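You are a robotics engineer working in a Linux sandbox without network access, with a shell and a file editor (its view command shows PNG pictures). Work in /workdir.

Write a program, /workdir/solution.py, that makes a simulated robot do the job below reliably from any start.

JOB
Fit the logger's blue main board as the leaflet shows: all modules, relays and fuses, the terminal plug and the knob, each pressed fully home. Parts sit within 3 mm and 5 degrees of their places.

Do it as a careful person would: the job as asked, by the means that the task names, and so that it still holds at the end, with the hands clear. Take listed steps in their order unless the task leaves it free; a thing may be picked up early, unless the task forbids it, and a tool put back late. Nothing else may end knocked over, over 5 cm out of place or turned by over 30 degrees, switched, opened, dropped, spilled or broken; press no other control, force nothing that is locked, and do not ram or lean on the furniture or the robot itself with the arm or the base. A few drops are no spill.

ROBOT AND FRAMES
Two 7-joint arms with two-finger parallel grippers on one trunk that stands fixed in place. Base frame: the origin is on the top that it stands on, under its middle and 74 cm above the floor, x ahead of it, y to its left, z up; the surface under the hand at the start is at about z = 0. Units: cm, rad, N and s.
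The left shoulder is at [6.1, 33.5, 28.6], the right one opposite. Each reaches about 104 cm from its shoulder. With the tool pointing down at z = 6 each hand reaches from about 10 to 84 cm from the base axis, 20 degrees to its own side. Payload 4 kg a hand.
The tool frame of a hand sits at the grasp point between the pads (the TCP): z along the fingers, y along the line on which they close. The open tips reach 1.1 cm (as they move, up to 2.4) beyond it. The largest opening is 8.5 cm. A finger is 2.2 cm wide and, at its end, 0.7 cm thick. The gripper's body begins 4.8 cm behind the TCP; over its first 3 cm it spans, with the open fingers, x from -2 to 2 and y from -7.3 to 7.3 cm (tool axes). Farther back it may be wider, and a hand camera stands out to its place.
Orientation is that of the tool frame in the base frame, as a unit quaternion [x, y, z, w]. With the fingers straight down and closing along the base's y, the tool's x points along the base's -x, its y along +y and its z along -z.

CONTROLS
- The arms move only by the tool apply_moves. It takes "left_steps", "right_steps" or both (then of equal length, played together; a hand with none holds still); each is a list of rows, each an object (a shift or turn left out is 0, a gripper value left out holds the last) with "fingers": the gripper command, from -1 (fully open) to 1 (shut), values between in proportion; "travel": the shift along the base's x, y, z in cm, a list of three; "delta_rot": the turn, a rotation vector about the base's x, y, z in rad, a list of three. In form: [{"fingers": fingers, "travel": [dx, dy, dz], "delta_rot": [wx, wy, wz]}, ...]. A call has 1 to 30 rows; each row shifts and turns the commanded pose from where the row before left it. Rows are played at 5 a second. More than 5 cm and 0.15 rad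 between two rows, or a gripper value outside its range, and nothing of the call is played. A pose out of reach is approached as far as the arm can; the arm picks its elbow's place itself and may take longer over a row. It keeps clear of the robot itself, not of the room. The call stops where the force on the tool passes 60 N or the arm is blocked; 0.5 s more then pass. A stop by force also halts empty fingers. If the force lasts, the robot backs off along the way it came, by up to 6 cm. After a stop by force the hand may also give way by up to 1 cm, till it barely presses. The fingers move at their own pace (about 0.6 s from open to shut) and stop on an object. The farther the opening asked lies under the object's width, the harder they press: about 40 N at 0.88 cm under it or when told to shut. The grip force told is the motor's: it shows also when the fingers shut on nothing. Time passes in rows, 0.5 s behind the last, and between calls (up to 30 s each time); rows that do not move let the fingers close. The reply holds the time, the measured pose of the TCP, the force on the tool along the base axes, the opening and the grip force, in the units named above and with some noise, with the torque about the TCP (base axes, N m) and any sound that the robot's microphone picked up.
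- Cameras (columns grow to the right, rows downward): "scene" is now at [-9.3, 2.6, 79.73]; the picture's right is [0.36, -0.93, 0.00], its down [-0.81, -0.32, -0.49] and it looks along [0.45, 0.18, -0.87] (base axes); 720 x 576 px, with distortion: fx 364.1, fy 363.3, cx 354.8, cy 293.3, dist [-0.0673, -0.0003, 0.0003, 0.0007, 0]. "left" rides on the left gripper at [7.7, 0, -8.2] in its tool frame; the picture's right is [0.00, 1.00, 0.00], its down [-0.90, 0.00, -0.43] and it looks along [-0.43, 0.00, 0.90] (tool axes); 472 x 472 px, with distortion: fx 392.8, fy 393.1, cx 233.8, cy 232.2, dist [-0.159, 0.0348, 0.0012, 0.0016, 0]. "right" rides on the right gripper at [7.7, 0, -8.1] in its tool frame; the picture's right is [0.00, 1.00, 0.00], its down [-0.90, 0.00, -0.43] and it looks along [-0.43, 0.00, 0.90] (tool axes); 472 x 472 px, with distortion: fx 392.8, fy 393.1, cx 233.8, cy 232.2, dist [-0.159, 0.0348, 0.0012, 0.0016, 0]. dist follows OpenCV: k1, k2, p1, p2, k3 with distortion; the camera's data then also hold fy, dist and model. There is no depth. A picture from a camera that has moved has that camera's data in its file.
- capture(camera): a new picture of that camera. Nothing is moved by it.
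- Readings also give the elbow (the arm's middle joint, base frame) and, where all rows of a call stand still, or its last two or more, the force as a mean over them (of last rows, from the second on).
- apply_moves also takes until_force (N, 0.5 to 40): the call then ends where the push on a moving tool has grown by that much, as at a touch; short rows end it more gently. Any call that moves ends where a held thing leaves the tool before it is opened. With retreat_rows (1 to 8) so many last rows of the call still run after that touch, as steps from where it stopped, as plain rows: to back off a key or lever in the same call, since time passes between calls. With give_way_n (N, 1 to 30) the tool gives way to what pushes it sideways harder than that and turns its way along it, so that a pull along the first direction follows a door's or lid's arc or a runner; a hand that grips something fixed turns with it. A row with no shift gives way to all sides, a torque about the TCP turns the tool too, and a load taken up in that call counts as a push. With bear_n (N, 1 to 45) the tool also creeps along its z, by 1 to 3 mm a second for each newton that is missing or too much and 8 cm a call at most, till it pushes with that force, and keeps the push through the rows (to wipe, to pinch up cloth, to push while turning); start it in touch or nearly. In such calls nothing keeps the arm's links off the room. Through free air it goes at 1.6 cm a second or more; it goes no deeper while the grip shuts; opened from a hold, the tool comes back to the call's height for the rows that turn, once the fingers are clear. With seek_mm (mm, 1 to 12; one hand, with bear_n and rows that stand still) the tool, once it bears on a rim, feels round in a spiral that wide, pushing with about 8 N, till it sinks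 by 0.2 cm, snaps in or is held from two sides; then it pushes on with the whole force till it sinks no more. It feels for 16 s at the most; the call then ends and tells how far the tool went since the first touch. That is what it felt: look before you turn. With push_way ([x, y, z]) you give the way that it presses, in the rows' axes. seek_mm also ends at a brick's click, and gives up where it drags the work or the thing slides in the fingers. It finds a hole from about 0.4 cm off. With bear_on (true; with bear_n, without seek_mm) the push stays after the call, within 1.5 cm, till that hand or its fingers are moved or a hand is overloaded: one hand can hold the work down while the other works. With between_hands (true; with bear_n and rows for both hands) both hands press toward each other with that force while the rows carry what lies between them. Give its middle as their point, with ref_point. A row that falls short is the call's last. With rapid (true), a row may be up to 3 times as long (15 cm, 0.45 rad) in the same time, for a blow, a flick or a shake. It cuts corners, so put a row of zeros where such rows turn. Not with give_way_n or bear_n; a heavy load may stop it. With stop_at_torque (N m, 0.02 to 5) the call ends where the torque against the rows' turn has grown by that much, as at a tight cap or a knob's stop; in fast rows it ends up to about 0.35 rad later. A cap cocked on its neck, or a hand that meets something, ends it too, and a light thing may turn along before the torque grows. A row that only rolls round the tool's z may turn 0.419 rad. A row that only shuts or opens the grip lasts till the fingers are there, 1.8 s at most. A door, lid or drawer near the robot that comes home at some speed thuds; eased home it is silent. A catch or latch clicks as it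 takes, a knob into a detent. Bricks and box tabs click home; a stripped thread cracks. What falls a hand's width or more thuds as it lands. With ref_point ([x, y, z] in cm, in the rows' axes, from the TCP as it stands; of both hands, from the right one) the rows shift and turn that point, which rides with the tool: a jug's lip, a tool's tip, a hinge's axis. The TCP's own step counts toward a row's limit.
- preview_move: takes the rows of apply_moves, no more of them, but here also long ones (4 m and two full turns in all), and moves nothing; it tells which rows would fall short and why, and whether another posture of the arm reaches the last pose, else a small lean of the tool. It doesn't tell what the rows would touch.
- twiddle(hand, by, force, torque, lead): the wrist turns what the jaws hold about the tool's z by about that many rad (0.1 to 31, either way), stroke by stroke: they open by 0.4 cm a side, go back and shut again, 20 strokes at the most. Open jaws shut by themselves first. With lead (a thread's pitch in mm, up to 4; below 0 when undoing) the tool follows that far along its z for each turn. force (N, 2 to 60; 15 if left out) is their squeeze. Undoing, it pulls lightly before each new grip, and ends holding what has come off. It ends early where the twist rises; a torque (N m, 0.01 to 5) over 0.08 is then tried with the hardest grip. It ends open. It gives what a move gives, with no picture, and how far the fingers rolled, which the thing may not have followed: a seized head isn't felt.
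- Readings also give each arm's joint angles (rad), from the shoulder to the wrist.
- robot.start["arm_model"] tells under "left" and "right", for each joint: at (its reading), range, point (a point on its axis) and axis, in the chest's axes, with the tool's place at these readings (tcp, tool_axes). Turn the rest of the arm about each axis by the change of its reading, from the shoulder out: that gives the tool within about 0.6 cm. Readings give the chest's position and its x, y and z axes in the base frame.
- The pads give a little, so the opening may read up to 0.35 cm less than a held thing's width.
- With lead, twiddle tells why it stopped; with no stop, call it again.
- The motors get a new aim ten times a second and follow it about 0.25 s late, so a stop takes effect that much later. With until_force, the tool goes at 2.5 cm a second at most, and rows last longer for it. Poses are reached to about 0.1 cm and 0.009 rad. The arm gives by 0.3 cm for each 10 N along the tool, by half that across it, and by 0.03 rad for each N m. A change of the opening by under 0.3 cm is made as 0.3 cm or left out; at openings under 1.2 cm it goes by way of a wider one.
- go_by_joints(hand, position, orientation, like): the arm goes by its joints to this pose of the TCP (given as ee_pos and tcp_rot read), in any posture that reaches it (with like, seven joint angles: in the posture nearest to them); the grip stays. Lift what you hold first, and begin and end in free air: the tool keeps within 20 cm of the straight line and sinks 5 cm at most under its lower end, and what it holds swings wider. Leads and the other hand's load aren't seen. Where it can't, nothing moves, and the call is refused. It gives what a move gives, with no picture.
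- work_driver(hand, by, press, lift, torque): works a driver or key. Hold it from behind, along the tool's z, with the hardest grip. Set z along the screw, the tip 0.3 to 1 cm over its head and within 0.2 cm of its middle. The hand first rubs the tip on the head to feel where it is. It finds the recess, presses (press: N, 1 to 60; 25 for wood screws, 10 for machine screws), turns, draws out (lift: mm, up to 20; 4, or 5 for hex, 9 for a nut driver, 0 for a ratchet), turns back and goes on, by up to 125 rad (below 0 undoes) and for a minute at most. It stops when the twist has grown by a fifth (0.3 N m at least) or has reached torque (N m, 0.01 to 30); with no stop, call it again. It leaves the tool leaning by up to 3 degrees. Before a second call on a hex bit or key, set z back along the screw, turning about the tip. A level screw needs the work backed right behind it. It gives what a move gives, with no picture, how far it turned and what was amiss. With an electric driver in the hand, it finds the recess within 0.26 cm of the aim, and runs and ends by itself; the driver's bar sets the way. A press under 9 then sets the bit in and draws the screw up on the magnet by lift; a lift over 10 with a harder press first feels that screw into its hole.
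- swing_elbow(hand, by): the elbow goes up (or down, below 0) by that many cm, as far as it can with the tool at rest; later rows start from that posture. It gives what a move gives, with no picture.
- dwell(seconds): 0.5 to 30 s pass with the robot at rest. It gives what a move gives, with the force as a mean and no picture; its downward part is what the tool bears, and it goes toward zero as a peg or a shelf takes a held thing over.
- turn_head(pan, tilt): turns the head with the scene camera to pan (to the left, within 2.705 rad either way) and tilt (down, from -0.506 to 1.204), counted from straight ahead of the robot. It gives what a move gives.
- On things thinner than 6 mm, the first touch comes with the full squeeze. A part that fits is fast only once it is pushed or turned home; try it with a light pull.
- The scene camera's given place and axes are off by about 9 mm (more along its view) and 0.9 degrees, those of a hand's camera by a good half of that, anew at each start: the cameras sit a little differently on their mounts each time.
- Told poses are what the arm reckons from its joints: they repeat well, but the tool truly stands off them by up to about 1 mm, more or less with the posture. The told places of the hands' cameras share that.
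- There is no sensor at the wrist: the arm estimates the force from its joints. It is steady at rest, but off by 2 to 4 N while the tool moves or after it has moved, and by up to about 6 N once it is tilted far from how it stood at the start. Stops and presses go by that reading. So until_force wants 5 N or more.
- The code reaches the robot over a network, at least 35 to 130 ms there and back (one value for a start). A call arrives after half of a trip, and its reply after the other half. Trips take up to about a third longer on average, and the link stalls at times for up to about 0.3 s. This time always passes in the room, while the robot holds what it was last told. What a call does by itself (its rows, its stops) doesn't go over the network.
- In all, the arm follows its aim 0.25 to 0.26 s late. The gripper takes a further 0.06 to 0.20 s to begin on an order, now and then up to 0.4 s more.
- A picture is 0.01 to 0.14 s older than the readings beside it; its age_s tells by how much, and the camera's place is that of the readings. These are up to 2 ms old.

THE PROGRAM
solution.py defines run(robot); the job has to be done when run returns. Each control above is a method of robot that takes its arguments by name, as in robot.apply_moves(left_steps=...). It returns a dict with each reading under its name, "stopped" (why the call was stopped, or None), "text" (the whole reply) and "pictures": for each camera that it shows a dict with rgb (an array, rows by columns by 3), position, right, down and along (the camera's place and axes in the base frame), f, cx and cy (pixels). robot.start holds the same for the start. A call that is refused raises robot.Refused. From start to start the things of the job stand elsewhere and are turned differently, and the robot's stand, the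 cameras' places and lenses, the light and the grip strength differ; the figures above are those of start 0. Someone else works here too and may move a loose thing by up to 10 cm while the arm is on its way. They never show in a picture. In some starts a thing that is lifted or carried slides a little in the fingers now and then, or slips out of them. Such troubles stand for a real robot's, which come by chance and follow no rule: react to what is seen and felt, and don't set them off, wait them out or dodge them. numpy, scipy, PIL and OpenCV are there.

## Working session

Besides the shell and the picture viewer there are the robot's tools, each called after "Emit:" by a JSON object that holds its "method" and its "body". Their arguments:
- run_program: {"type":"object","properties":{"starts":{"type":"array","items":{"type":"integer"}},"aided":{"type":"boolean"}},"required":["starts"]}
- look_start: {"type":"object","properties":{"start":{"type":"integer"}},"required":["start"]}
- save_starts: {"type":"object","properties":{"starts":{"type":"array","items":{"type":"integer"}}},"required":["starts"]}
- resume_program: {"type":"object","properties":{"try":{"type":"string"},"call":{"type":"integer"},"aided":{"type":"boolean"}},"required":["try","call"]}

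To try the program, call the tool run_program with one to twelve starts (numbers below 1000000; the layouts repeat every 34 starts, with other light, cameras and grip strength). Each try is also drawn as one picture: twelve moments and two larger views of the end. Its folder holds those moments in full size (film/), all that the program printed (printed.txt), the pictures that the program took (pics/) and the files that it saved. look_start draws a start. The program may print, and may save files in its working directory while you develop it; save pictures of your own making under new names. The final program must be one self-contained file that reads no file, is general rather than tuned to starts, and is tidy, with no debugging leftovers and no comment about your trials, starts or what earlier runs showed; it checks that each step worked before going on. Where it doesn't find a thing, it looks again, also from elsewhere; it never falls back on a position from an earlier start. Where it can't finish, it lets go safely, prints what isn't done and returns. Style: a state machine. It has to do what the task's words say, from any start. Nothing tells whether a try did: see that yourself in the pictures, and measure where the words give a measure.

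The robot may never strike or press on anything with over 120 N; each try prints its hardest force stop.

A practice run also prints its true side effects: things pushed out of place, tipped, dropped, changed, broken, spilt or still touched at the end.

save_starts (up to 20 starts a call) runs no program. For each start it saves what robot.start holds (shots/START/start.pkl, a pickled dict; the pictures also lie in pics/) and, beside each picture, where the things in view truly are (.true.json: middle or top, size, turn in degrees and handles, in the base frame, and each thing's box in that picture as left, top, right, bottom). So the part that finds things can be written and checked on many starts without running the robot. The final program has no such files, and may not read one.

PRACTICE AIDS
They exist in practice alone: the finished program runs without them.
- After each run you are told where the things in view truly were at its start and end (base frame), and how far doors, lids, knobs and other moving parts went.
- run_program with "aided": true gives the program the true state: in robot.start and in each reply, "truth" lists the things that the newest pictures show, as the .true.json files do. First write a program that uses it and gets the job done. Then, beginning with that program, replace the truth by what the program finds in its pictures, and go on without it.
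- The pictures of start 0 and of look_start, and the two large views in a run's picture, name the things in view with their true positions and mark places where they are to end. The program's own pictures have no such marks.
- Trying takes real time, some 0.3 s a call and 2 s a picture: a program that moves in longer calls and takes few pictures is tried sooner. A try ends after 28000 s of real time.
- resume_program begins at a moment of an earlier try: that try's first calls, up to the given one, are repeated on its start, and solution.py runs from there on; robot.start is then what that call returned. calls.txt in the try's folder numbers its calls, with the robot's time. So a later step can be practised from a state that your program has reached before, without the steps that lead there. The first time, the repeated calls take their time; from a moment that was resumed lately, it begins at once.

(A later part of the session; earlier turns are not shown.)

```bash
cd /workdir; cat src/00_head.py src/10_geometry.py src/15_model.py src/20_things.py
```

```text
"""Fits the logger's main board in the order of its leaflet.

The head camera finds the table, the leaflet, the board and the loose parts. The hand
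cameras are calibrated on the board and then measure each part on the table, in the
fingers and in its socket, by fitting box models to the edges in the picture. A planner
with its own kinematics picks arm, grip and route, and sets a part down in between where
it has to be turned upright or passed to the other arm. A state machine (Job) drives it.

Lengths are in cm, angles in rad; poses are 4 x 4 matrices in the base frame.
"""
import copy
import itertools
from dataclasses import dataclass
from functools import lru_cache

import cv2
import numpy as np
from scipy.ndimage import distance_transform_edt
from scipy.spatial import ConvexHull
from scipy.spatial.transform import Rotation
# ---------------------------------------------------------------------------- geometry

EX, EY, EZ = np.eye(3)
CORNERS = np.array(list(itertools.product((-1.0, 1.0), repeat=3)))


def unit(v):
    return v / np.maximum(np.linalg.norm(v, axis=-1, keepdims=True), 1e-9)


def turn(vector):
    return Rotation.from_rotvec(vector).as_matrix()


def turn_vector(matrix):
    return Rotation.from_matrix(matrix).as_rotvec()


def pose(rotation=None, place=(0, 0, 0)):
    out = np.eye(4)
    out[:3, :3] = np.eye(3) if rotation is None else rotation
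    out[:3, 3] = place
    return out


def flat_pose(x, y, yaw, z=0.0):
    return pose(turn(EZ * yaw), (x, y, z))


def inverse(t):
    return pose(t[:3, :3].T, -t[:3, :3].T @ t[:3, 3])


def carry(t, points):
    return np.asarray(points, float) @ t[:3, :3].T + t[:3, 3]


def raised(t, height):
    return pose(place=EZ * height) @ t


def nudge(step, about=(0, 0, 0)):
    """The motion that turns by step[3:] about a point and shifts by step[:3]."""
    rotation = turn(step[3:])
    return pose(rotation, step[:3] + about - rotation @ about)


def difference(a, b, about=(0, 0, 0)):
    """The step that nudge() needs to bring pose b onto pose a."""
    motion = a @ inverse(b)
    return np.r_[carry(motion, about) - about, turn_vector(motion[:3, :3])]


def lifting(direction):
    """The least rotation that makes a direction point up."""
    axis = np.cross(direction, EZ)
    return turn((unit(axis) if np.linalg.norm(axis) > 1e-6 else EX) * np.arccos(np.clip(direction[2], -1, 1)))


def heading(v):
    return np.arctan2(v[1], v[0])


def flattened(t):
    return flat_pose(*t[:2, 3], heading(t[:3, 0]))


def level(angle):
    return np.array([np.cos(angle), np.sin(angle), 0.0])


class Boxes:
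    """A set of oriented boxes: middles, axes (as columns) and half sizes."""

    def __init__(self, middle=(), axes=(), half=()):
        self.middle = np.reshape(middle, (-1, 3)).astype(float)
        self.axes = np.reshape(axes, (-1, 3, 3)).astype(float)
        self.half = np.reshape(half, (-1, 3)).astype(float)

    @staticmethod
    def of(spans):
        """Boxes along the axes, each given as (x0, x1, y0, y1, z0, z1)."""
        spans = np.reshape(spans, (-1, 3, 2))
        return Boxes(spans.mean(2), [np.eye(3)] * len(spans), np.ptp(spans, axis=2) / 2)

    @staticmethod
    def join(sets):
        sets = [Boxes(), *sets]
        return Boxes(*(np.concatenate([getattr(s, name) for s in sets])
                       for name in ("middle", "axes", "half")))

    def __len__(self):
        return len(self.middle)

    def __getitem__(self, which):
        return Boxes(self.middle[which], self.axes[which], self.half[which])

    def moved(self, t):
        return Boxes(carry(t, self.middle), t[:3, :3] @ self.axes, self.half)

    def grown(self, margin):
        return Boxes(self.middle, self.axes, self.half + margin)

    def corners(self):
        return self.middle[:, None] + (CORNERS * self.half[:, None]) @ self.axes.transpose(0, 2, 1)

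    def bottom(self):
        return (self.middle[:, 2] - (np.abs(self.axes[:, 2]) * self.half).sum(1)).min()

    def bottoms(self, poses):
        """The height of the lowest corner for each pose of the set."""
        return (poses[:, 2, :3] @ self.corners().reshape(-1, 3).T).min(1) + poses[:, 2, 3]

    def near(self, point, reach):
        return self[self.distance(point)[0] < reach]

    def _along_axes(self, vectors):
        vectors = np.reshape(vectors, (-1, 3))
        return (vectors @ self.axes.transpose(1, 0, 2).reshape(3, -1)).reshape(len(vectors), len(self), 3)

    def local(self, points):
        """Each point in the frame of each box."""
        return self._along_axes(points) - np.einsum("bi,bij->bj", self.middle, self.axes)

    def distance(self, points):
        """Signed distance of each point from each box."""
        x, y, z = np.moveaxis(np.abs(self.local(points)) - self.half, 2, 0)
        outside = np.sqrt(np.maximum(x, 0) ** 2 + np.maximum(y, 0) ** 2 + np.maximum(z, 0) ** 2)
        return outside + np.minimum(np.maximum(np.maximum(x, y), z), 0)

    def entry(self, origin, rays):
        """Where each ray enters each box, in lengths of the ray (inf for a miss)."""
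        start, rate = self.local(origin), 1 / (self._along_axes(rays) + 1e-12)
        centre, reach = -start * rate, self.half * np.abs(rate)
        first, last = np.moveaxis(centre - reach, 2, 0), np.moveaxis(centre + reach, 2, 0)
        near = np.maximum(np.maximum(first[0], first[1]), first[2])
        far = np.minimum(np.minimum(last[0], last[1]), last[2])
        return np.where((near <= far) & (near > 0), near, np.inf)

    def separation(self, other):
        """Pair by pair, the widest gap along any separating axis (below 0: they overlap)."""
        r = self.axes.transpose(0, 2, 1) @ other.axes
        t = np.einsum("ni,nij->nj", other.middle - self.middle, self.axes)
        a, b, size = self.half, other.half, np.abs(r)
        own = np.abs(t) - a - np.einsum("nij,nj->ni", size, b)
        theirs = np.abs(np.einsum("ni,nij->nj", t, r)) - b - np.einsum("nij,ni->nj", size, a)
        i, j = [1, 2, 0], [2, 0, 1]
        across = (np.abs(t[:, j, None] * r[:, i] - t[:, i, None] * r[:, j])
                  - a[:, i, None] * size[:, j] - a[:, j, None] * size[:, i]
                  - b[:, None, i] * size[:, :, j] - b[:, None, j] * size[:, :, i])
        length = np.sqrt(np.maximum(1 - r * r, 1e-12))
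        across = np.where(length > 0.05, across / length, -np.inf)
        return np.hstack([own, theirs, across.reshape(-1, 9)]).max(1)

    def clearance(self, poses, shape, enough=1.0):
        """For each pose of another set of boxes, how far it stays from these (at most enough)."""
        rotations, origins = poses[:, :3, :3], poses[:, :3, 3]
        placed = Boxes(shape.middle @ rotations.transpose(0, 2, 1) + origins[:, None],
                       rotations[:, None] @ shape.axes, np.tile(shape.half, (len(poses), 1)))
        gap = np.full(len(placed), float(enough))
        theirs, mine = np.nonzero(self.distance(placed.middle) < np.linalg.norm(placed.half, axis=1)[:, None] + enough)
        if len(mine):
            np.minimum.at(gap, theirs, placed[theirs].separation(self[mine]))
        return gap.reshape(len(poses), -1).min(1)
# ---------------------------------------------------------------------------- box models

# Colours as they show in a picture that is balanced on the table's mat.
COLOURS = {
    "mat": (100, 140, 100), "black": (42, 43, 43), "hole": (6, 7, 7), "steel": (132, 134, 129),
    "white": (195, 193, 178), "board": (18, 42, 86), "laminate": (26, 68, 36), "pine": (25, 52, 33),
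    "screen": (62, 87, 163), "red": (178, 52, 44), "wine": (95, 24, 18), "violet": (62, 32, 78),
    "orange": (205, 104, 30), "green": (55, 130, 66), "blue": (45, 95, 180), "navy": (20, 34, 58),
    "grey": (111, 114, 108), "solder": (100, 105, 98), "mirror": (130, 188, 134),
}
PAINTS = list(COLOURS)
DULL_PAINTS = ("black", "hole", "mirror", "solder", "navy")
PALETTE = np.array(list(COLOURS.values()), np.float32)


def block(paint, x, y, length, depth, low, high):
    return paint, Boxes([(x, y, (low + high) / 2)], [np.eye(3)], [(length / 2, depth / 2, (high - low) / 2)])


def drum(paint, x, y, diameter, low, high, count=4):
    """An upright cylinder, as the union of slats turned about its axis."""
    half_angle = np.pi / 2 / count
    radius = diameter / 2 / np.sqrt(np.sinc(1 / count))
    half = (radius * np.cos(half_angle), radius * np.sin(half_angle), (high - low) / 2)
    return paint, Boxes([(x, y, (low + high) / 2)] * count,
                        [turn(EZ * 2 * half_angle * k) for k in range(count)], [half] * count)


class Model:
    """A rigid thing made of painted boxes, with points along its edges: at a spacing, but no more than most."""

    def __init__(self, pieces, spacing=0.12, most=100):
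        self.pieces = pieces
        self.boxes = Boxes.join(boxes for _, boxes in pieces)
        self.paints = np.concatenate([[PAINTS.index(paint)] * len(boxes) for paint, boxes in pieces])
        corners = self.boxes.corners().reshape(-1, 3)
        self.low, self.high = corners.min(0), corners.max(0)
        self.middle, self.radius = (self.low + self.high) / 2, np.linalg.norm(self.high - self.low) / 2
        self.hull = Boxes([self.middle], [np.eye(3)], [(self.high - self.low) / 2])
        self.solid = self.boxes[self.boxes.half.min(1) > 0.02]
        points, ways = [], []
        for middle, axes, half in zip(self.boxes.middle, self.boxes.axes, self.boxes.half):
            for axis in np.nonzero(half > 0.09)[0]:
                count = np.clip(int(2 * half[axis] / spacing) - 1, 1, most)
                for corner in CORNERS[CORNERS[:, axis] > 0]:
                    local = np.tile(corner, (count, 1))
                    local[:, axis] = np.linspace(-1, 1, count + 2)[1:-1]
                    points.append(middle + (local * half) @ axes.T)
                    ways += [axes[:, axis]] * count
        points = np.vstack(points)
        exposed = self.boxes.distance(points).min(1) > -0.004
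        self.points, self.ways = points[exposed], np.array(ways)[exposed]

    def placed(self, rotation, middle):
        return pose(rotation, middle - rotation @ self.middle)

    def laid(self, rotation, x, y, height=0.0):
        """The pose with its middle over a point and its lowest corner at a height."""
        place = self.placed(rotation, np.array([x, y, 0.0]))
        return raised(place, height - self.boxes.moved(place).bottom())

    def resting_sides(self):
        """The directions that can point up when the thing lies still on a table."""
        weight = np.average(self.boxes.middle, axis=0, weights=self.boxes.half.prod(1))
        planes = ConvexHull(self.boxes.corners().reshape(-1, 3)).equations
        normals, depths = planes[:, :3], -planes[:, 3] - planes[:, :3] @ weight
        slant = normals @ normals.T
        others = slant < np.cos(0.02)
        steady = ~(others & (depths[:, None] * (slant + 0.07 * np.sqrt(np.abs(1 - slant ** 2))) > depths)).any(1)
        return -normals[steady][np.argsort(depths[steady])]
# ---------------------------------------------------------------------------- the things of the job
# A part's frame has the board's axes when it is fitted, with the origin under its tongues.

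TONGUE, DECK, SOCKET_TOP = 0.8, 1.8, 2.7
CARD_TOP = TONGUE + 0.16
HALF_TURN = flat_pose(0, 0, np.pi)

# Keyed pairs of tongues: half their spacing, the length of the one at +y, the length of the other.
KEYS = {"display": (1.35, 4.1, 2.4), "controller": (1.2, 4.8, 3.3), "driver": (1.45, 2.6, 1.6),
        "shunt": (1.05, 2.0, 1.1), "relay": (0.64, 2.0, 1.2)}
PLUG_TONGUES = ((-0.56, 0.97), (0.76, 0.57))
PLUG_POLES = (-0.85, -0.283, 0.283, 0.85)

# The leaflet's steps in their order: the kind of part and its place on the board.
STEPS = (("display", -6.2, 3.8), ("controller", -6.6, -1.4), ("driver", 1.4, 3.8), ("shunt", 0.8, -1.4),
         ("relay", 7.2, 4.2), ("relay", 7.2, -0.2), ("red fuse", -8.6, -5.4), ("blue fuse", -4.6, -5.4),
         ("plug", 0.8, -5.3), ("knob", 7.6, -4.4))


def decal(paint, x, y, length, depth, height):
    return block(paint, x, y, length, depth, height - 0.01, height + 0.003)


def socket(paint, x, y, length, depth, low, high, rim):
    return [block(paint, x, y, length, depth, low, high),
            decal("hole", x, y, length - 2 * rim, depth - 2 * rim, high)]


def tongues(name):
    spacing, *lengths = KEYS[name]
    return [block("black", 0, y, length, 0.44, 0, TONGUE) for y, length in zip((spacing, -spacing), lengths)]


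def module(name, paint, length, depth, *fittings):
    spacing, *lengths = KEYS[name]
    pins = [decal("solder", 0, y, row - 0.1, 0.15, CARD_TOP) for y, row in zip((spacing, -spacing), lengths)]
    return Model([*tongues(name), block(paint, 0, 0, length, depth, TONGUE, CARD_TOP), *pins, *fittings])


def fuse(paint):
    return Model([*(block("steel", x, 0, 0.52, 0.07, 0, 0.65) for x in (-0.46, 0.46)),
                  block(paint, 0, 0, 1.85, 0.41, 0.65, 1.7), block(paint, 0, 0, 1.92, 0.47, 1.7, 1.9)], 0.08)


def main_board():
    pieces = [block("steel", 0, 0, 24.4, 15.4, 0, 0.6), block("board", 0, 0, 22.0, 13.4, DECK - 0.16, DECK)]
    pieces += [drum("steel", x, y, 0.52, DECK, DECK + 0.12, 3) for x in (-10.52, 10.52) for y in (-6.22, 6.22)]
    for name, x, y in STEPS:
        if name in KEYS:
            spacing, *lengths = KEYS[name]
            for side, length in zip((spacing, -spacing), lengths):
                pieces += socket("black", x, y + side, length + 0.48, 0.93, DECK, SOCKET_TOP, 0.18)
        elif name == "plug":
            for side, length in PLUG_TONGUES:
                pieces += socket("green", x + side, y, length + 0.44, 1.22, DECK, SOCKET_TOP, 0.14)
        elif name == "knob":
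            pieces += [block("steel", x, y, 1.3, 1.3, DECK, 2.48), drum("steel", x, y, 0.6, 2.48, 4.3, 3)]
        else:
            pieces += socket("white", x, y, 2.06, 0.75, DECK, SOCKET_TOP, 0.28)
    return Model(pieces, 0.25)


def clasp(axis, x, y, length, depth, low, high, dislike=0.0, yaw=0.0):
    """A block of a part whose two faces across an axis the pads can hold."""
    half = np.array([length, depth, high - low]) / 2
    order = [(axis + 1) % 3, (axis + 2) % 3, axis]
    return Clasp(pose(turn(EZ * yaw)[:, order], (x, y, (low + high) / 2)), half[order], dislike)


@dataclass
class Clasp:
    """Its frame has z across the two faces; half holds its half sizes in that frame."""
    frame: np.ndarray
    half: np.ndarray
    dislike: float

    @property
    def width(self):
        return 2 * self.half[2]


class Kind:
    """A kind of thing. Twins are the turns that change nothing, the double is one that is easily mistaken.

    Its origin is at the height home when it is fitted, and lead above that when it first meets its socket.
    The margin is what the fingers keep from everything else while they hold it.
    """

    def __init__(self, model, clasps=(), symmetry=1, double=EZ, home=2.0, lead=0.7, margin=0.17):
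        self.model, self.clasps, self.home, self.lead, self.margin = model, clasps, home, lead, margin
        self.double = None if double is None else nudge(np.r_[0, 0, 0, double * np.pi], model.middle)
        self.twins = [flat_pose(0, 0, 2 * np.pi * k / symmetry) for k in range(symmetry)]
        self.sides = []
        for up in model.resting_sides():
            if all(up @ twin[:3, :3] @ other < 0.97 for other in self.sides for twin in self.twins):
                self.sides.append(up)
        self.telling = [paint for paint in np.unique(model.paints) if PAINTS[paint] not in DULL_PAINTS]


def module_kind(name, paint, length, depth, fittings, grip_block, dislikes):
    spacing, long, short = KEYS[name]
    clasps = [clasp(axis, *grip_block, dislike) for axis, dislike in enumerate(dislikes)]
    clasps += [clasp(1, 0, 0, short, 2 * spacing + 0.44, 0, TONGUE, 1.0),
               clasp(0, 0, spacing, long, 0.44, 0, TONGUE, 1.5)]
    return Kind(module(name, paint, length, depth, *fittings), clasps)


def fuse_kind(paint):
    clasps = [*(clasp(axis, 0, 0, 1.9, 0.44, 0.65, 1.9) for axis in (0, 1)), clasp(2, 0, 0, 1.9, 0.44, 0, 1.9, 3.0)]
    return Kind(fuse(paint), clasps, symmetry=2, double=None, home=2.1, lead=0.6, margin=0.06)


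BOARD = main_board()
KINDS = {
    "display": module_kind(
        "display", "laminate", 8.0, 3.6,
        [block("black", 0, 0, 7.08, 2.36, CARD_TOP, 1.86), decal("screen", 0, 0, 6.42, 1.53, 1.86)],
        (0, 0, 7.08, 2.36, CARD_TOP, 1.86), (1.0, 0.0)),
    "controller": module_kind(
        "controller", "pine", 6.2, 3.0,
        [block("steel", -0.6, 0, 3.0, 1.7, CARD_TOP, 1.75), block("steel", 2.68, 0, 0.84, 0.9, CARD_TOP, 1.28),
         drum("red", -2.63, 0.29, 0.38, CARD_TOP, 1.17, 2)],
        (-0.6, 0, 3.0, 1.7, CARD_TOP, 1.75), (1.0, 0.0)),
    "driver": module_kind(
        "driver", "wine", 3.6, 3.6,
        [block("black", -0.39, 0, 2.2, 2.0, CARD_TOP, 1.25),
         *(block("black", -1.415 + 0.41 * k, 0, 0.15, 2.0, 1.25, 2.68) for k in range(6)),
         *(drum("navy", 1.25, y, 0.77, CARD_TOP, 2.02, 3) for y in (-0.49, 0.49)),
         *(drum("steel", 1.25, y, 0.57, 2.01, 2.04, 3) for y in (-0.49, 0.49))],
        (-0.39, 0, 2.2, 2.0, CARD_TOP, 2.68), (1.0, 0.0)),
    "shunt": module_kind(
        "shunt", "violet", 3.0, 2.8, [block("white", -0.2, 0, 2.2, 1.2, CARD_TOP, 1.95)],
        (-0.2, 0, 2.2, 1.2, CARD_TOP, 1.95), (0.0, 0.8)),
    "relay": Kind(
        Model([*tongues("relay"), block("black", 0, 0, 2.78, 2.16, TONGUE, 1.2),
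               block("orange", 0, 0, 2.78, 2.16, 1.2, 3.87), decal("white", 0, 0.67, 1.7, 0.36, 3.87)]),
        [*(clasp(axis, 0, 0, 2.78, 2.16, TONGUE, 3.87) for axis in (0, 1)), clasp(2, 0, 0, 1.2, 1.7, 0, 3.87, 2.0)]),
    "red fuse": fuse_kind("red"),
    "blue fuse": fuse_kind("blue"),
    "plug": Kind(
        Model([*(block("green", x, 0, length, 0.79, 0, TONGUE) for x, length in PLUG_TONGUES),
               block("green", 0, 0, 2.39, 1.47, TONGUE, 2.27),
               *(drum("steel", x, 0.18, 0.36, 2.26, 2.285, 2) for x in PLUG_POLES),
               *(block("black", x, -0.732, 0.32, 0.013, 1.25, 1.6) for x in PLUG_POLES)], 0.1),
        [*(clasp(axis, 0, 0, 2.39, 1.47, TONGUE, 2.27) for axis in (0, 1)), clasp(2, 0, 0, 2.0, 0.79, 0, 2.27, 2.0)]),
    "knob": Kind(
        Model([drum("mirror", 0, 0, 2.0, 0, 1.65, 6), drum("steel", 0, 0, 1.93, 1.65, 1.68, 6),
               drum("hole", 0, 0, 0.65, -0.003, 0.01, 2)], 0.1),
        [clasp(1, 0, 0, 0.6, 2.02, 0, 1.68, 0.0, yaw) for yaw in np.arange(6) * np.pi / 6],
        symmetry=12, double=EX, home=3.0, lead=1.3),
    "stand": Kind(
        Model([block("grey", 0, 0, 4.4, 7.58, 0, 0.3),
               *(piece for y in (-2, 2) for piece in socket("grey", 0, y, 2.15, 0.85, 0.3, 1.2, 0.3))], 0.2),
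        symmetry=2, double=None),
}
BOARD_KIND = Kind(BOARD)
BOARD_KIND.sides, BOARD_KIND.telling = [EZ], [PAINTS.index("board")]
FUSES = (KINDS["red fuse"], KINDS["blue fuse"])
SEATS = [flat_pose(x, y, 0, KINDS[name].home) for name, x, y in STEPS]


@lru_cache(None)
def assembled(steps):
    """The board with the parts of these steps on it; its long edges, which cast shadows, count for little."""
    parts = [(paint, boxes.moved(SEATS[step])) for step in steps for paint, boxes in KINDS[STEPS[step][0]].model.pieces]
    return Model(BOARD.pieces + parts, 0.14, 8)
```

```bash
cd /workdir; cat src/30_vision.py src/35_search.py
```

```text
# ---------------------------------------------------------------------------- pictures and edge fitting

class Picture:
    """A picture with its camera; blind (boxes) and limbs (balls) hide what lies behind them."""

    def __init__(self, data, mount=np.eye(4), gain=None, blind=Boxes(), limbs=()):
        axes = Rotation.from_matrix(np.array([data["right"], data["down"], data["along"]]).T).as_matrix()
        self.told = pose(axes, data["position"])
        self.pose = self.told @ mount
        self.focal = np.array([data["f"], data.get("fy", data["f"])])
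        self.centre = np.array([data["cx"], data["cy"]])
        self.lens = np.array(data.get("dist", np.zeros(5)), float)
        self.blind, self.limbs = blind, limbs
        rgb = np.asarray(data["rgb"], np.float32)
        self.size = np.array(rgb.shape[1::-1])
        self.gain = self.balance(rgb, gain)
        self.rgb = rgb * self.gain
        self.smooth = cv2.GaussianBlur(self.rgb, (0, 0), 0.6)

    @staticmethod
    def balance(rgb, before):
        """Gains that give the mat its standard colour."""
        small = cv2.resize(rgb, None, fx=0.25, fy=0.25, interpolation=cv2.INTER_AREA).reshape(-1, 3) + 1
        green_red, green_blue = small[:, 1] / small[:, 0], small[:, 1] / small[:, 2]
        mat = (green_red > 1.15) & (green_red < 2.0) & (green_blue > 1.1) & (green_blue < 2.0) & (small[:, 1] > 35)
        if before is not None and mat.mean() < 0.12:
            return before
        return PALETTE[0] / np.median(small[mat] if mat.any() else small, axis=0)

    def behind(self, *boxes):
        """The same picture with more of it hidden."""
        other = copy.copy(self)
        other.blind = Boxes.join([self.blind, *boxes])
        return other

    @property
    def eye(self):
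        return self.pose[:3, 3]

    def project(self, points):
        local = (points - self.eye) @ self.pose[:3, :3]
        x, y = np.moveaxis(local[..., :2] / np.maximum(local[..., 2:], 0.5), -1, 0).clip(-1.5, 1.5)
        k1, k2, p1, p2, k3 = self.lens
        r = x * x + y * y
        radial = 1 + r * (k1 + r * (k2 + r * k3))
        bent = np.stack([x * radial + 2 * p1 * x * y + p2 * (r + 2 * x * x),
                         y * radial + 2 * p2 * x * y + p1 * (r + 2 * y * y)], -1)
        return np.where(local[..., 2:] > 0.5, bent * self.focal + self.centre, -1e3)

    def rays(self, pixels):
        bent = ((np.reshape(pixels, (-1, 1, 2)) - self.centre) / self.focal).astype(np.float64)
        if not len(bent):
            return np.empty((0, 3))
        flat = cv2.undistortPointsIter(bent, np.eye(3), self.lens, None, None, (cv2.TERM_CRITERIA_COUNT, 12, 0))
        return np.c_[flat[:, 0], np.ones(len(flat))] @ self.pose[:3, :3].T

    def on_plane(self, pixels, height=0.0):
        rays = self.rays(pixels)
        return self.eye + rays * ((height - self.eye[2]) / np.minimum(rays[:, 2:], -1e-3))

    def inside(self, pixels, border=0):
        return ((pixels >= border) & (pixels <= self.size - 1 - border)).all(-1)

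    def scale(self, point):
        """Pixels per cm at a point."""
        return self.focal[0] / np.linalg.norm(point - self.eye)

    def shows(self, points, border=4):
        points = np.reshape(points, (-1, 3))
        hidden = self.blind.entry(self.eye, points - self.eye).min(1, initial=np.inf) < 1
        return self.inside(self.project(points), border) & ~hidden

    def sample(self, pixels, image=None):
        """Values at a two-dimensional array of pixel places."""
        return cv2.remap(self.smooth if image is None else image, pixels.astype(np.float32), None,
                         cv2.INTER_CUBIC, borderMode=cv2.BORDER_REPLICATE)


def first_hits(boxes, eye, rays):
    """The box that each ray meets first (-1 for none) and the normal of the face there."""
    entry = boxes.entry(eye, rays)
    index = entry.argmin(1)
    depth = entry[np.arange(len(rays)), index]
    hit = np.isfinite(depth)
    spot = eye + rays * np.where(hit, depth, 0)[:, None] - boxes.middle[index]
    local = np.einsum("ni,nij->nj", spot, boxes.axes[index])
    face = (np.abs(local) - boxes.half[index]).argmax(1)
    rows = np.arange(len(rays))
    normal = boxes.axes[index, :, face] * np.sign(local[rows, face])[:, None]
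    return np.where(hit, index, -1), normal


def shaded(model, index, normal, backdrop):
    """The colours of a model's faces under light from above; index -1 stands for the backdrop."""
    paints = np.r_[model.paints, PAINTS.index(backdrop or "mat")]
    return PALETTE[paints[index]] * np.where(index < 0, 1, 0.5 + 0.5 * normal[:, 2].clip(-0.3, 1))[:, None]


@dataclass
class Edges:
    """Edge points of a model, and how far across each the picture shows its edge."""
    points: np.ndarray
    slope: np.ndarray
    offset: np.ndarray
    weight: np.ndarray
    index: np.ndarray


def measure_edges(picture, model, place, reach, backdrop="mat"):
    """Looks for the model's visible edges within reach (pixels) of where its place puts them."""
    points = carry(place, model.points)
    boxes = model.boxes.moved(place)
    index = np.nonzero(picture.shows(points, reach + 3))[0]
    index = index[boxes.grown(-0.003).entry(picture.eye, points[index] - picture.eye).min(1) > 1]
    points = points[index]
    pixels = picture.project(points)
    jacobian = (picture.project(points[:, None] + 0.01 * np.eye(3)) - pixels[:, None]) / 0.01
    along = np.einsum("ni,nij->nj", model.ways[index] @ place[:3, :3].T, jacobian)
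    keep = np.linalg.norm(along, axis=1) > 0.3 * picture.scale(carry(place, model.middle))
    along = unit(along)
    across = along[:, ::-1] * (1, -1)

    (box_a, normal_a), (box_b, normal_b) = (first_hits(boxes, picture.eye, picture.rays(pixels + side * across))
                                            for side in (-1.0, 1.0))
    expected = shaded(model, box_b, normal_b, backdrop) - shaded(model, box_a, normal_a, backdrop)
    outline = (box_a < 0) != (box_b < 0)
    contrast = np.linalg.norm(expected, axis=1) > 30
    keep &= contrast | outline | ((box_a >= 0) & ((normal_a * normal_b).sum(1) < 0.6))
    if not keep.any():
        return Edges(np.empty((0, 3)), np.empty((0, 3)), *np.empty((3, 0)))
    known = (contrast & ~(outline & (backdrop is None)))[keep]
    pixels, along, across, expected = pixels[keep], along[keep], across[keep], unit(expected[keep])

    steps = np.arange(-reach - 1, reach + 1.01, 0.5)
    line = pixels[:, None] + steps[:, None] * across[:, None]
    profile = sum(picture.sample(line + shift * along[:, None]) for shift in (-1.0, 0.0, 1.0)) / 3
    change = profile[:, 2:] - profile[:, :-2]
    size = np.linalg.norm(change, axis=2)
    agreement = np.einsum("nsc,nc->ns", change, expected) / np.maximum(size, 1e-3)
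    liking = np.where(known[:, None], np.clip(0.45 + agreement, 0.05, 1), 0.8)
    merit = np.minimum(size, 12 + 0.15 * size) * liking * np.exp(-(steps[1:-1] / reach) ** 2)
    peaks = (size[:, 1:-1] >= size[:, :-2]) & (size[:, 1:-1] > size[:, 2:])
    best = np.where(peaks, merit[:, 1:-1], 0).argmax(1) + 1
    rows = np.arange(len(best))
    before, top, after = (size[rows, best + k] for k in (-1, 0, 1))
    offset = steps[best + 1] + 0.25 * (after - before) / np.maximum(2 * top - before - after, 1e-3)
    weight = peaks[rows, best - 1] * np.clip((top - 2.5) / 8, 0, 1) * liking[rows, best]
    weight *= np.where(contrast[keep] | outline[keep], 1, 0.4)
    slope = np.einsum("nij,nj->ni", jacobian[keep], across)
    return Edges(points[keep], slope, np.where(weight > 0, offset, 0), weight, index[keep])


@dataclass
class Fit:
    """A fitted pose; support is the share of the looked-for edge points that lie on an edge."""
    place: np.ndarray
    information: np.ndarray
    support: float
    count: int


def looseness(frame, shifts, turns):
    """The information matrix of a pose known to within these shifts and turns along a frame's axes."""
    axes = np.kron(np.eye(2), frame[:3, :3])
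    return axes @ np.diag(np.r_[shifts, turns] ** -2.0) @ axes.T


def fit_pose(pictures, model, place, prior, reaches=(5, 3, 2, 2), backdrop="mat", anchor=None):
    """Moves a model onto its edges in the pictures; prior ties it to the anchor (else to where it began)."""
    anchor = place if anchor is None else anchor
    for reach in reaches:
        middle = carry(place, model.middle)
        found = [measure_edges(picture, model, place, reach, backdrop) for picture in pictures]
        points, slope, offset, weight = (np.concatenate([getattr(edges, name) for edges in found])
                                         for name in ("points", "slope", "offset", "weight"))
        rows = np.c_[slope, np.cross(points - middle, slope)]
        strayed, step = difference(place, anchor, middle), np.zeros(6)
        for width in reach * np.array([1.0, 0.6, 0.35, 0.25, 0.25]):
            trust = weight / (1 + ((offset - rows @ step) / width) ** 2) ** 2
            information = rows.T @ (rows * trust[:, None])
            step = np.linalg.solve(information + prior, rows.T @ (offset * trust) - prior @ strayed)
        place = nudge(step, middle) @ place
    on_edge = (np.abs(offset - rows @ step) < 0.8) & (weight > 0.1)
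    return Fit(place, information, on_edge.sum() / max(len(on_edge), 1), int(on_edge.sum()))


def calibrate(pictures, fits, board, board_prior):
    """The mount of a camera and the pose of the board that agree best with its fits in the pictures."""
    mount, anchor = np.eye(4), board
    mount_prior = looseness(np.eye(4), (0.8, 0.8, 1.5), (0.015, 0.015, 0.015))
    arm_noise = np.diag(np.r_[0.05, 0.05, 0.05, 0.002, 0.002, 0.002] ** 2)
    middle = carry(board, BOARD.middle)
    for _ in range(3):
        normal = np.block([[mount_prior, np.zeros((6, 6))], [np.zeros((6, 6)), board_prior]])
        pull = normal @ np.r_[difference(np.eye(4), mount), difference(anchor, board, middle)]
        for picture, fit in zip(pictures, fits):
            camera = picture.told @ mount
            rows = np.c_[np.kron(np.eye(2), camera[:3, :3]), -np.eye(6)]
            rows[:3, 3:6] = np.cross(camera[:3, :3].T, middle - camera[:3, 3]).T
            weight = np.linalg.inv(np.linalg.inv(fit.information + np.eye(6)) + arm_noise)
            normal += rows.T @ weight @ rows
            pull += rows.T @ weight @ difference(board, camera @ inverse(picture.pose) @ fit.place, middle)
        step = np.linalg.solve(normal, pull)
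        mount, board = mount @ nudge(step[:6]), nudge(step[6:], middle) @ board
    return mount, board
# ---------------------------------------------------------------------------- finding things by colour and shape

CODE_LOW, CODE_STEP, CODE_SHAPE = np.array([-1.7, -1.9, 2.0]), np.array([0.045, 0.045, 0.125]), (84, 80, 32)
TELLING = 3.0
BOX_RIM = np.array([p for p in itertools.product((-1, -0.5, 0, 0.5, 1), repeat=3) if np.sum(np.abs(p) == 1) >= 2])


def colour_codes(rgb):
    """Cells of a table over two hues and the brightness."""
    red, green, blue = np.moveaxis(np.maximum(rgb, 0) + 8, -1, 0)
    place = np.log(np.stack([red / green, blue / green, (red + green + blue) / 3], -1))
    cells = np.rint((place - CODE_LOW) / CODE_STEP).astype(int)
    return np.ravel_multi_index(tuple(np.moveaxis(cells, -1, 0)), CODE_SHAPE, mode="clip")


@lru_cache(None)
def misfit_table(paint):
    """How badly each colour suits a paint that may lie in shade, catch light from the mat or shine."""
    if PAINTS[paint] == "mat":
        looks = [(0.5, 1.5, [0], [0], 0.0), (0.25, 2.0, [0, 6], [0, 0.5], 0.7), (0.04, 0.25, [0], [0, 0.5, 1], 2.0)]
    else:
        brightest = 2.3 if PAINTS[paint] == "steel" else 1.35
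        looks = [(0.3, brightest, [0, 5, 10], [0, 0.5], 0.0), (0.1, 2.3, [0, 10, 20, 35], [0, 0.5, 1], 1.5)]
    mirrored = PALETTE[PAINTS.index("board")] if PAINTS[paint] == "mirror" else PALETTE[paint]
    colours = np.unique(np.linspace(PALETTE[paint], mirrored, 20), axis=0)
    table = np.full(CODE_SHAPE, 6.0, np.float32)
    for darkest, brightest, hazes, tints, rarity in looks:
        free = np.ones(CODE_SHAPE, bool)
        shades = np.geomspace(darkest, brightest, 60)[:, None, None] * colours
        for haze, tint in itertools.product(hazes, tints):
            free.flat[colour_codes(shades * (1 - tint * np.array([0.16, 0, 0.18])) + haze)] = False
        table = np.minimum(table, 0.5 * distance_transform_edt(free, 0.5) ** 2 + rarity)
    return table.astype(np.float32).ravel()


def paint_boxes(image, picture, boxes, values):
    """Draws boxes in their order."""
    rims = boxes.middle[:, None] + (BOX_RIM * boxes.half[:, None]) @ boxes.axes.transpose(0, 2, 1)
    for pixels, value in zip(picture.project(rims), np.broadcast_to(values, len(boxes))):
        pixels = pixels[pixels[:, 0] > -999]
        if len(pixels) > 2:
            cv2.fillConvexPoly(image, cv2.convexHull(np.rint(pixels * 8).astype(np.int32)), int(value), shift=3)


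def paint_balls(image, picture, balls, value):
    for ball in balls:
        way = ball[:3] - picture.eye
        if np.linalg.norm(way) > 1.05 * ball[3] and unit(way) @ picture.pose[:3, 2] > 0.2:
            ring = np.array([level(angle) for angle in np.arange(12) * np.pi / 6]) @ lifting(unit(way))
            pixels = picture.project(ball[:3] + ring * ball[3] * 1.1)
            cv2.fillConvexPoly(image, cv2.convexHull(np.rint(pixels[pixels[:, 0] > -999]).astype(np.int32)), value)


def lookup(picture, image, points):
    """An image's values where points show in the picture, and 0 for points outside it."""
    pixels = np.rint(picture.project(points)).astype(int)
    column, row = np.moveaxis(np.clip(pixels, 0, picture.size - 1), -1, 0)
    return image[row, column] * picture.inside(pixels)


def widened(mask, pixels):
    return cv2.dilate(mask.astype(np.uint8), np.ones((2 * int(pixels) + 1,) * 2, np.uint8)) > 0


class Evidence:
    """Pixel by pixel, how much better a paint explains a picture than the mat and the known things do."""

    def __init__(self, picture, seen, known=()):
        self.picture, self.seen, self.codes, self.maps = picture, seen, colour_codes(picture.smooth), {}
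        labels = np.zeros(seen.shape, np.uint8)
        if known:
            boxes = Boxes.join(thing.kind.model.boxes.moved(thing.place) for thing in known)
            paints = np.concatenate([thing.kind.model.paints for thing in known])
            order = np.argsort(boxes.corners()[:, :, 2].max(1), kind="stable")
            paint_boxes(labels, picture, boxes[order], paints[order])
        self.backdrop = np.full(seen.shape, 6.0, np.float32)
        for paint in np.unique(labels):
            there = widened(labels == paint, 2 + 0.15 * picture.scale(picture.on_plane(picture.centre)[0]))
            self.backdrop[there] = np.minimum(self.backdrop[there], misfit_table(paint)[self.codes[there]])
        self.strange = np.clip(self.backdrop - 2.5, 0, TELLING) * seen

    def of(self, paint):
        if paint not in self.maps:
            self.maps[paint] = np.clip(self.backdrop - misfit_table(paint)[self.codes], -TELLING, TELLING) * self.seen
        return self.maps[paint]

    def of_any(self, paints):
        return np.max([self.of(paint) for paint in paints], axis=0).clip(0)

    def seeds(self, kind, height, count, least=0.5):
        """Where the colours of a kind gather: points at a height."""
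        picture = self.picture
        blur = 0.3 * kind.model.radius * picture.scale(picture.on_plane(picture.centre, height)[0])
        heat = cv2.GaussianBlur(self.of_any(kind.telling), (0, 0), max(blur, 1.0))
        for _ in range(count):
            _, top, _, pixel = cv2.minMaxLoc(heat)
            if top < least:
                return
            cv2.circle(heat, pixel, int(3.5 * blur) + 2, 0, -1)
            yield picture.on_plane(np.array(pixel, float), height)[0]

    def judge(self, kind, place):
        """The evidence that a thing at this place explains (cm2), and how well it fills its outline and no more."""
        model, picture = kind.model, self.picture
        middle = carry(place, model.middle)
        scale = picture.scale(middle)
        reach = 1.3 * (model.radius + 0.7) * scale
        step = max(1, int(reach / 45))
        steps = np.arange(-reach, reach, step)
        pixels = np.rint(picture.project(middle) + np.stack(np.meshgrid(steps, steps), -1)).astype(int)
        entry = model.boxes.moved(place).entry(picture.eye, picture.rays(pixels))
        inside = np.isfinite(entry.min(1)).reshape(pixels.shape[:2])
        paints = model.paints[entry.argmin(1)].reshape(inside.shape)
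        at = tuple(np.moveaxis(np.clip(pixels, 0, picture.size - 1)[..., ::-1], -1, 0))
        seen = picture.inside(pixels) & self.seen[at]
        if not (inside & seen).any():
            return Verdict(0.0, -1.0, 0.0)
        gain = sum(self.of(paint)[at][inside & seen & (paints == paint)].sum() for paint in np.unique(model.paints))
        ring = widened(inside, 0.6 * scale / step + 2) & ~widened(inside, 0.15 * scale / step + 1)
        spill = np.where(seen, self.strange[at], 0.5)[ring].mean()
        return Verdict(gain * (step / scale) ** 2, (gain / (inside & seen).sum() - 2 * spill) / TELLING,
                       seen[inside].mean())


@dataclass
class Verdict:
    gain: float
    quality: float
    in_view: float


class Patch:
    """The evidence round a point on a coarse grid, against which a model is tried in many rotations."""

    def __init__(self, evidence, model, point, cells, slack):
        self.picture, self.model, self.point = evidence.picture, model, point
        self.step = max(1.0, model.radius * self.picture.scale(point) / cells)
        self.centre, self.paints = self.picture.project(point), np.unique(model.paints)
        self.rays = self.picture.rays(self.grid(int(1.25 * cells)))
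        self.shifts = self.grid(slack).reshape(-1, 2)
        area, side = self.grid(int(1.25 * cells) + slack).astype(np.float32), 2 * int(1.25 * cells) + 1
        maps = np.stack([cv2.remap(cv2.blur(evidence.of(paint), (int(self.step / 2) * 2 + 1,) * 2), area, None,
                                   cv2.INTER_LINEAR) for paint in self.paints], -1)
        self.windows = np.lib.stride_tricks.sliding_window_view(maps, (side, side), (0, 1)).reshape(len(self.shifts), -1)

    def grid(self, count):
        steps = np.arange(-count, count + 1) * self.step
        return self.centre + np.stack(np.meshgrid(steps, steps), -1)

    def match(self, rotations):
        """For each rotation the best score and the ray on which the model's middle then lies."""
        stencils = []
        for rotation in rotations:
            entry = self.model.boxes.moved(self.model.placed(rotation, self.point)).entry(self.picture.eye, self.rays)
            paints = np.where(np.isfinite(entry.min(1)), self.model.paints[entry.argmin(1)], -1)
            stencils.append((paints == self.paints[:, None]).ravel())
        scores = np.array(stencils, np.float32) @ self.windows.T * (self.step / self.picture.scale(self.point)) ** 2
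        return scores.max(1), unit(self.picture.rays(self.shifts[scores.argmax(1)]))


def crossing(eyes, rays):
    """The point nearest to several lines of sight."""
    across = np.eye(3) - rays[:, :, None] * rays[:, None]
    return np.linalg.solve(across.sum(0), np.einsum("nij,nj->i", across, eyes))


def guesses(views, model, ups, point, count):
    """Likely poses near a point: lying on the table if there is one view, anywhere if there are more."""
    eyes = np.array([view.picture.eye for view in views])

    def best(patches, rotations):
        scores, rays = zip(*(patch.match(rotations) for patch in patches))
        scores, rays = np.sum(scores, 0), np.array(rays)
        for index in np.argsort(-scores):
            if len(views) > 1:
                yield model.placed(rotations[index], crossing(eyes, rays[:, index]))
            else:
                height, ray = carry(model.laid(rotations[index], 0, 0), model.middle)[2], rays[0, index]
                yield model.laid(rotations[index], *(eyes[0] + ray * (height - eyes[0, 2]) / ray[2])[:2])

    rotations = [turn(EZ * yaw) @ lifting(up) for up in ups for yaw in np.arange(20) * np.pi / 10]
    chosen = []
    for place in best([Patch(view, model, point, 11, 9) for view in views], rotations):
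        if all(np.trace(place[:3, :3] @ other[:3, :3].T) < 2.7 for other in chosen):
            chosen.append(place)
        if len(chosen) == count:
            break
    axes = np.eye(3) if len(views) > 1 else [EZ]
    for place in chosen:
        for angle in (0.13, 0.08, 0.04) if len(views) > 1 else (0.11, 0.04):
            patches = [Patch(view, model, carry(place, model.middle), 18, 4) for view in views]
            place = next(best(patches, [turn(np.dot(signs, axes) * angle) @ place[:3, :3]
                                        for signs in itertools.product((0, -1, 1), repeat=len(axes))]))
        yield place


ON_TABLE = looseness(np.eye(4), (0.5, 0.5, 0.01), (0.001, 0.001, 0.2))
ANYWHERE = looseness(np.eye(4), (0.4, 0.4, 0.4), (0.2, 0.2, 0.2))
ALL_SIDES = np.array([level(2.4 * k) * np.sqrt(1 - z * z) + z * EZ for k, z in enumerate(np.linspace(-0.98, 0.98, 50))])


@dataclass
class Sighting:
    kind: Kind
    fit: Fit
    gain: float
    quality: float

    @property
    def place(self):
        return self.fit.place

    @property
    def merit(self):
        return self.gain * (0.5 + self.fit.support)

    @property
    def score(self):
        """How well colours and edges agree with the model, up to 1."""
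        return min((self.quality + self.fit.support) / 2, self.quality + 0.25)


def examine(views, kind, place, prior, reach=0.25, backdrop="mat"):
    """Fits a kind of thing near a place and judges the outcome."""
    pictures = [view.picture for view in views]
    widest = max(3.0, reach * pictures[0].scale(place[:3, 3]))
    fit = fit_pose(pictures, kind.model, place, prior, (widest, 0.6 * widest + 0.8, 2.5, 2), backdrop)
    verdicts = [view.judge(kind, fit.place) for view in views]
    whole = max(verdict.in_view for verdict in verdicts) > 0.6
    quality = np.average([verdict.quality for verdict in verdicts], weights=[v.in_view + 1e-6 for v in verdicts])
    return Sighting(kind, fit, sum(verdict.gain for verdict in verdicts), quality if whole else -1.0)


def search(views, kind, point, prior, reach=0.25):
    """The best sighting of a kind near a point, resting on the table (one view) or in any pose (more views)."""
    ups, count = (kind.sides, 4) if len(views) == 1 else ([*kind.sides, *ALL_SIDES], 6)
    found = [examine(views, kind, place, prior, reach) for place in guesses(views, kind.model, ups, point, count)]
    return max(found, key=lambda seen: seen.merit)


def fit_held(picture, kind, tool, place, spread):
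    """Fits a part between the pads near a place that is known within a spread, and farther off if it has slid."""
    def fit(start, spread, swing, reaches):
        prior = looseness(tool, (spread, 0.06, spread), (0.01, swing, 0.01))
        return fit_pose([picture], kind.model, start, prior, reaches, None)

    near = fit(place, spread, 0.03, (6, 4, 3, 2, 2))
    if near.support > 0.6:
        return near
    pads = carry(tool, (0, 0, 1.5))
    down = unit(tool[:3, 1] * tool[2, 1] - EZ)
    starts = [nudge(np.r_[down * drop + np.cross(down, tool[:3, 1]) * aside, tool[:3, 1] * swing], pads) @ place
              for drop in (-0.3, 0, 0.3, 0.6, 0.9, 1.3) for aside in (-0.3, 0, 0.3) for swing in (-0.4, -0.2, 0, 0.2, 0.4)]
    rough = sorted((fit(start, 0.15, 0.1, (5,)) for start in starts), key=lambda found: -found.support)
    far = max((fit(found.place, 0.2, 0.1, (5, 3, 2, 2)) for found in rough[:6]), key=lambda found: found.support)
    return far if far.support > near.support + 0.12 and far.count > 0.8 * near.count else near


def differing(model, places, eye, cells=48):
    """Points round a model, the area that each stands for, and the paints seen there for each of its places."""
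    middle = carry(places[0], model.middle)
    steps = np.linspace(-model.radius, model.radius, cells)
    points = middle + np.stack(np.meshgrid(steps, steps, [0]), -1).reshape(-1, 3) @ lifting(unit(eye - middle))
    entries = [model.boxes.moved(place).entry(eye, points - eye) for place in places]
    paints = [np.where(np.isfinite(entry.min(1)), model.paints[entry.argmin(1)], -1) for entry in entries]
    return points, (steps[1] - steps[0]) ** 2, paints


def telling_apart(kind, place, eye):
    """How different a thing and its double look from a point."""
    _, area, (own, other) = differing(kind.model, (place, place @ kind.double), eye)
    return area * np.linalg.norm(PALETTE[own.clip(0)] - PALETTE[other.clip(0)], axis=1).clip(0, 120).sum() / 120


def preference(view, kind, place):
    """How much better a view's colours suit a place than its double, where the two differ (cm2)."""
    picture = view.picture
    points, area, paints = differing(kind.model, (place, place @ kind.double), picture.eye, 120)
    telling = (paints[0] != paints[1]) & lookup(picture, view.seen, points) & picture.shows(points)
    codes, backdrop = (lookup(picture, image, points[telling]) for image in (view.codes, view.backdrop))
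    misfits = [np.array([misfit_table(paint)[code] if paint >= 0 else behind
                         for paint, code, behind in zip(shown[telling], codes, backdrop)]) for shown in paints]
    return area * np.clip(misfits[1] - misfits[0], -TELLING, TELLING).sum()


def solder_preference(view, kind, place):
    """The same for the upright display, from the lengths of its two rows of solder dots."""
    picture, (spacing, long, short), total = view.picture, KEYS["display"], 0.0
    along = np.arange(-3.3, 3.3, 0.04)
    zones = [np.abs(along) < short / 2 - 0.1, np.abs(np.abs(along) - (long + short) / 4) < (long - short) / 4 - 0.12,
             np.abs(along) > long / 2 + 0.25]
    for side in (1, -1):
        points = carry(place, [[(x, side * spacing + y, CARD_TOP + 0.03) for x in along] for y in (0, -0.07, 0.07)])
        free = kind.model.boxes.moved(place).entry(picture.eye, points[0] - picture.eye).min(1) > 1
        if (free & picture.shows(points[0])).mean() > 0.95:
            red = picture.sample(picture.project(points))[..., 0].max(0)
            dotted, doubtful, bare = (red[zone].mean() for zone in zones)
            total += side * np.clip(doubtful - (dotted + bare) / 2, -abs(dotted - bare), abs(dotted - bare)) / 6
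    return total


def lead_over_double(views, kind, place, double):
    """How much better the views suit a fitted place than its double, which is fitted too; 1 is a clear lead."""
    judge = solder_preference if kind is KINDS["display"] and place[2, 2] > 0.8 else preference
    return sum(judge(view, kind, place) - judge(view, kind, double) for view in views) / 2
```

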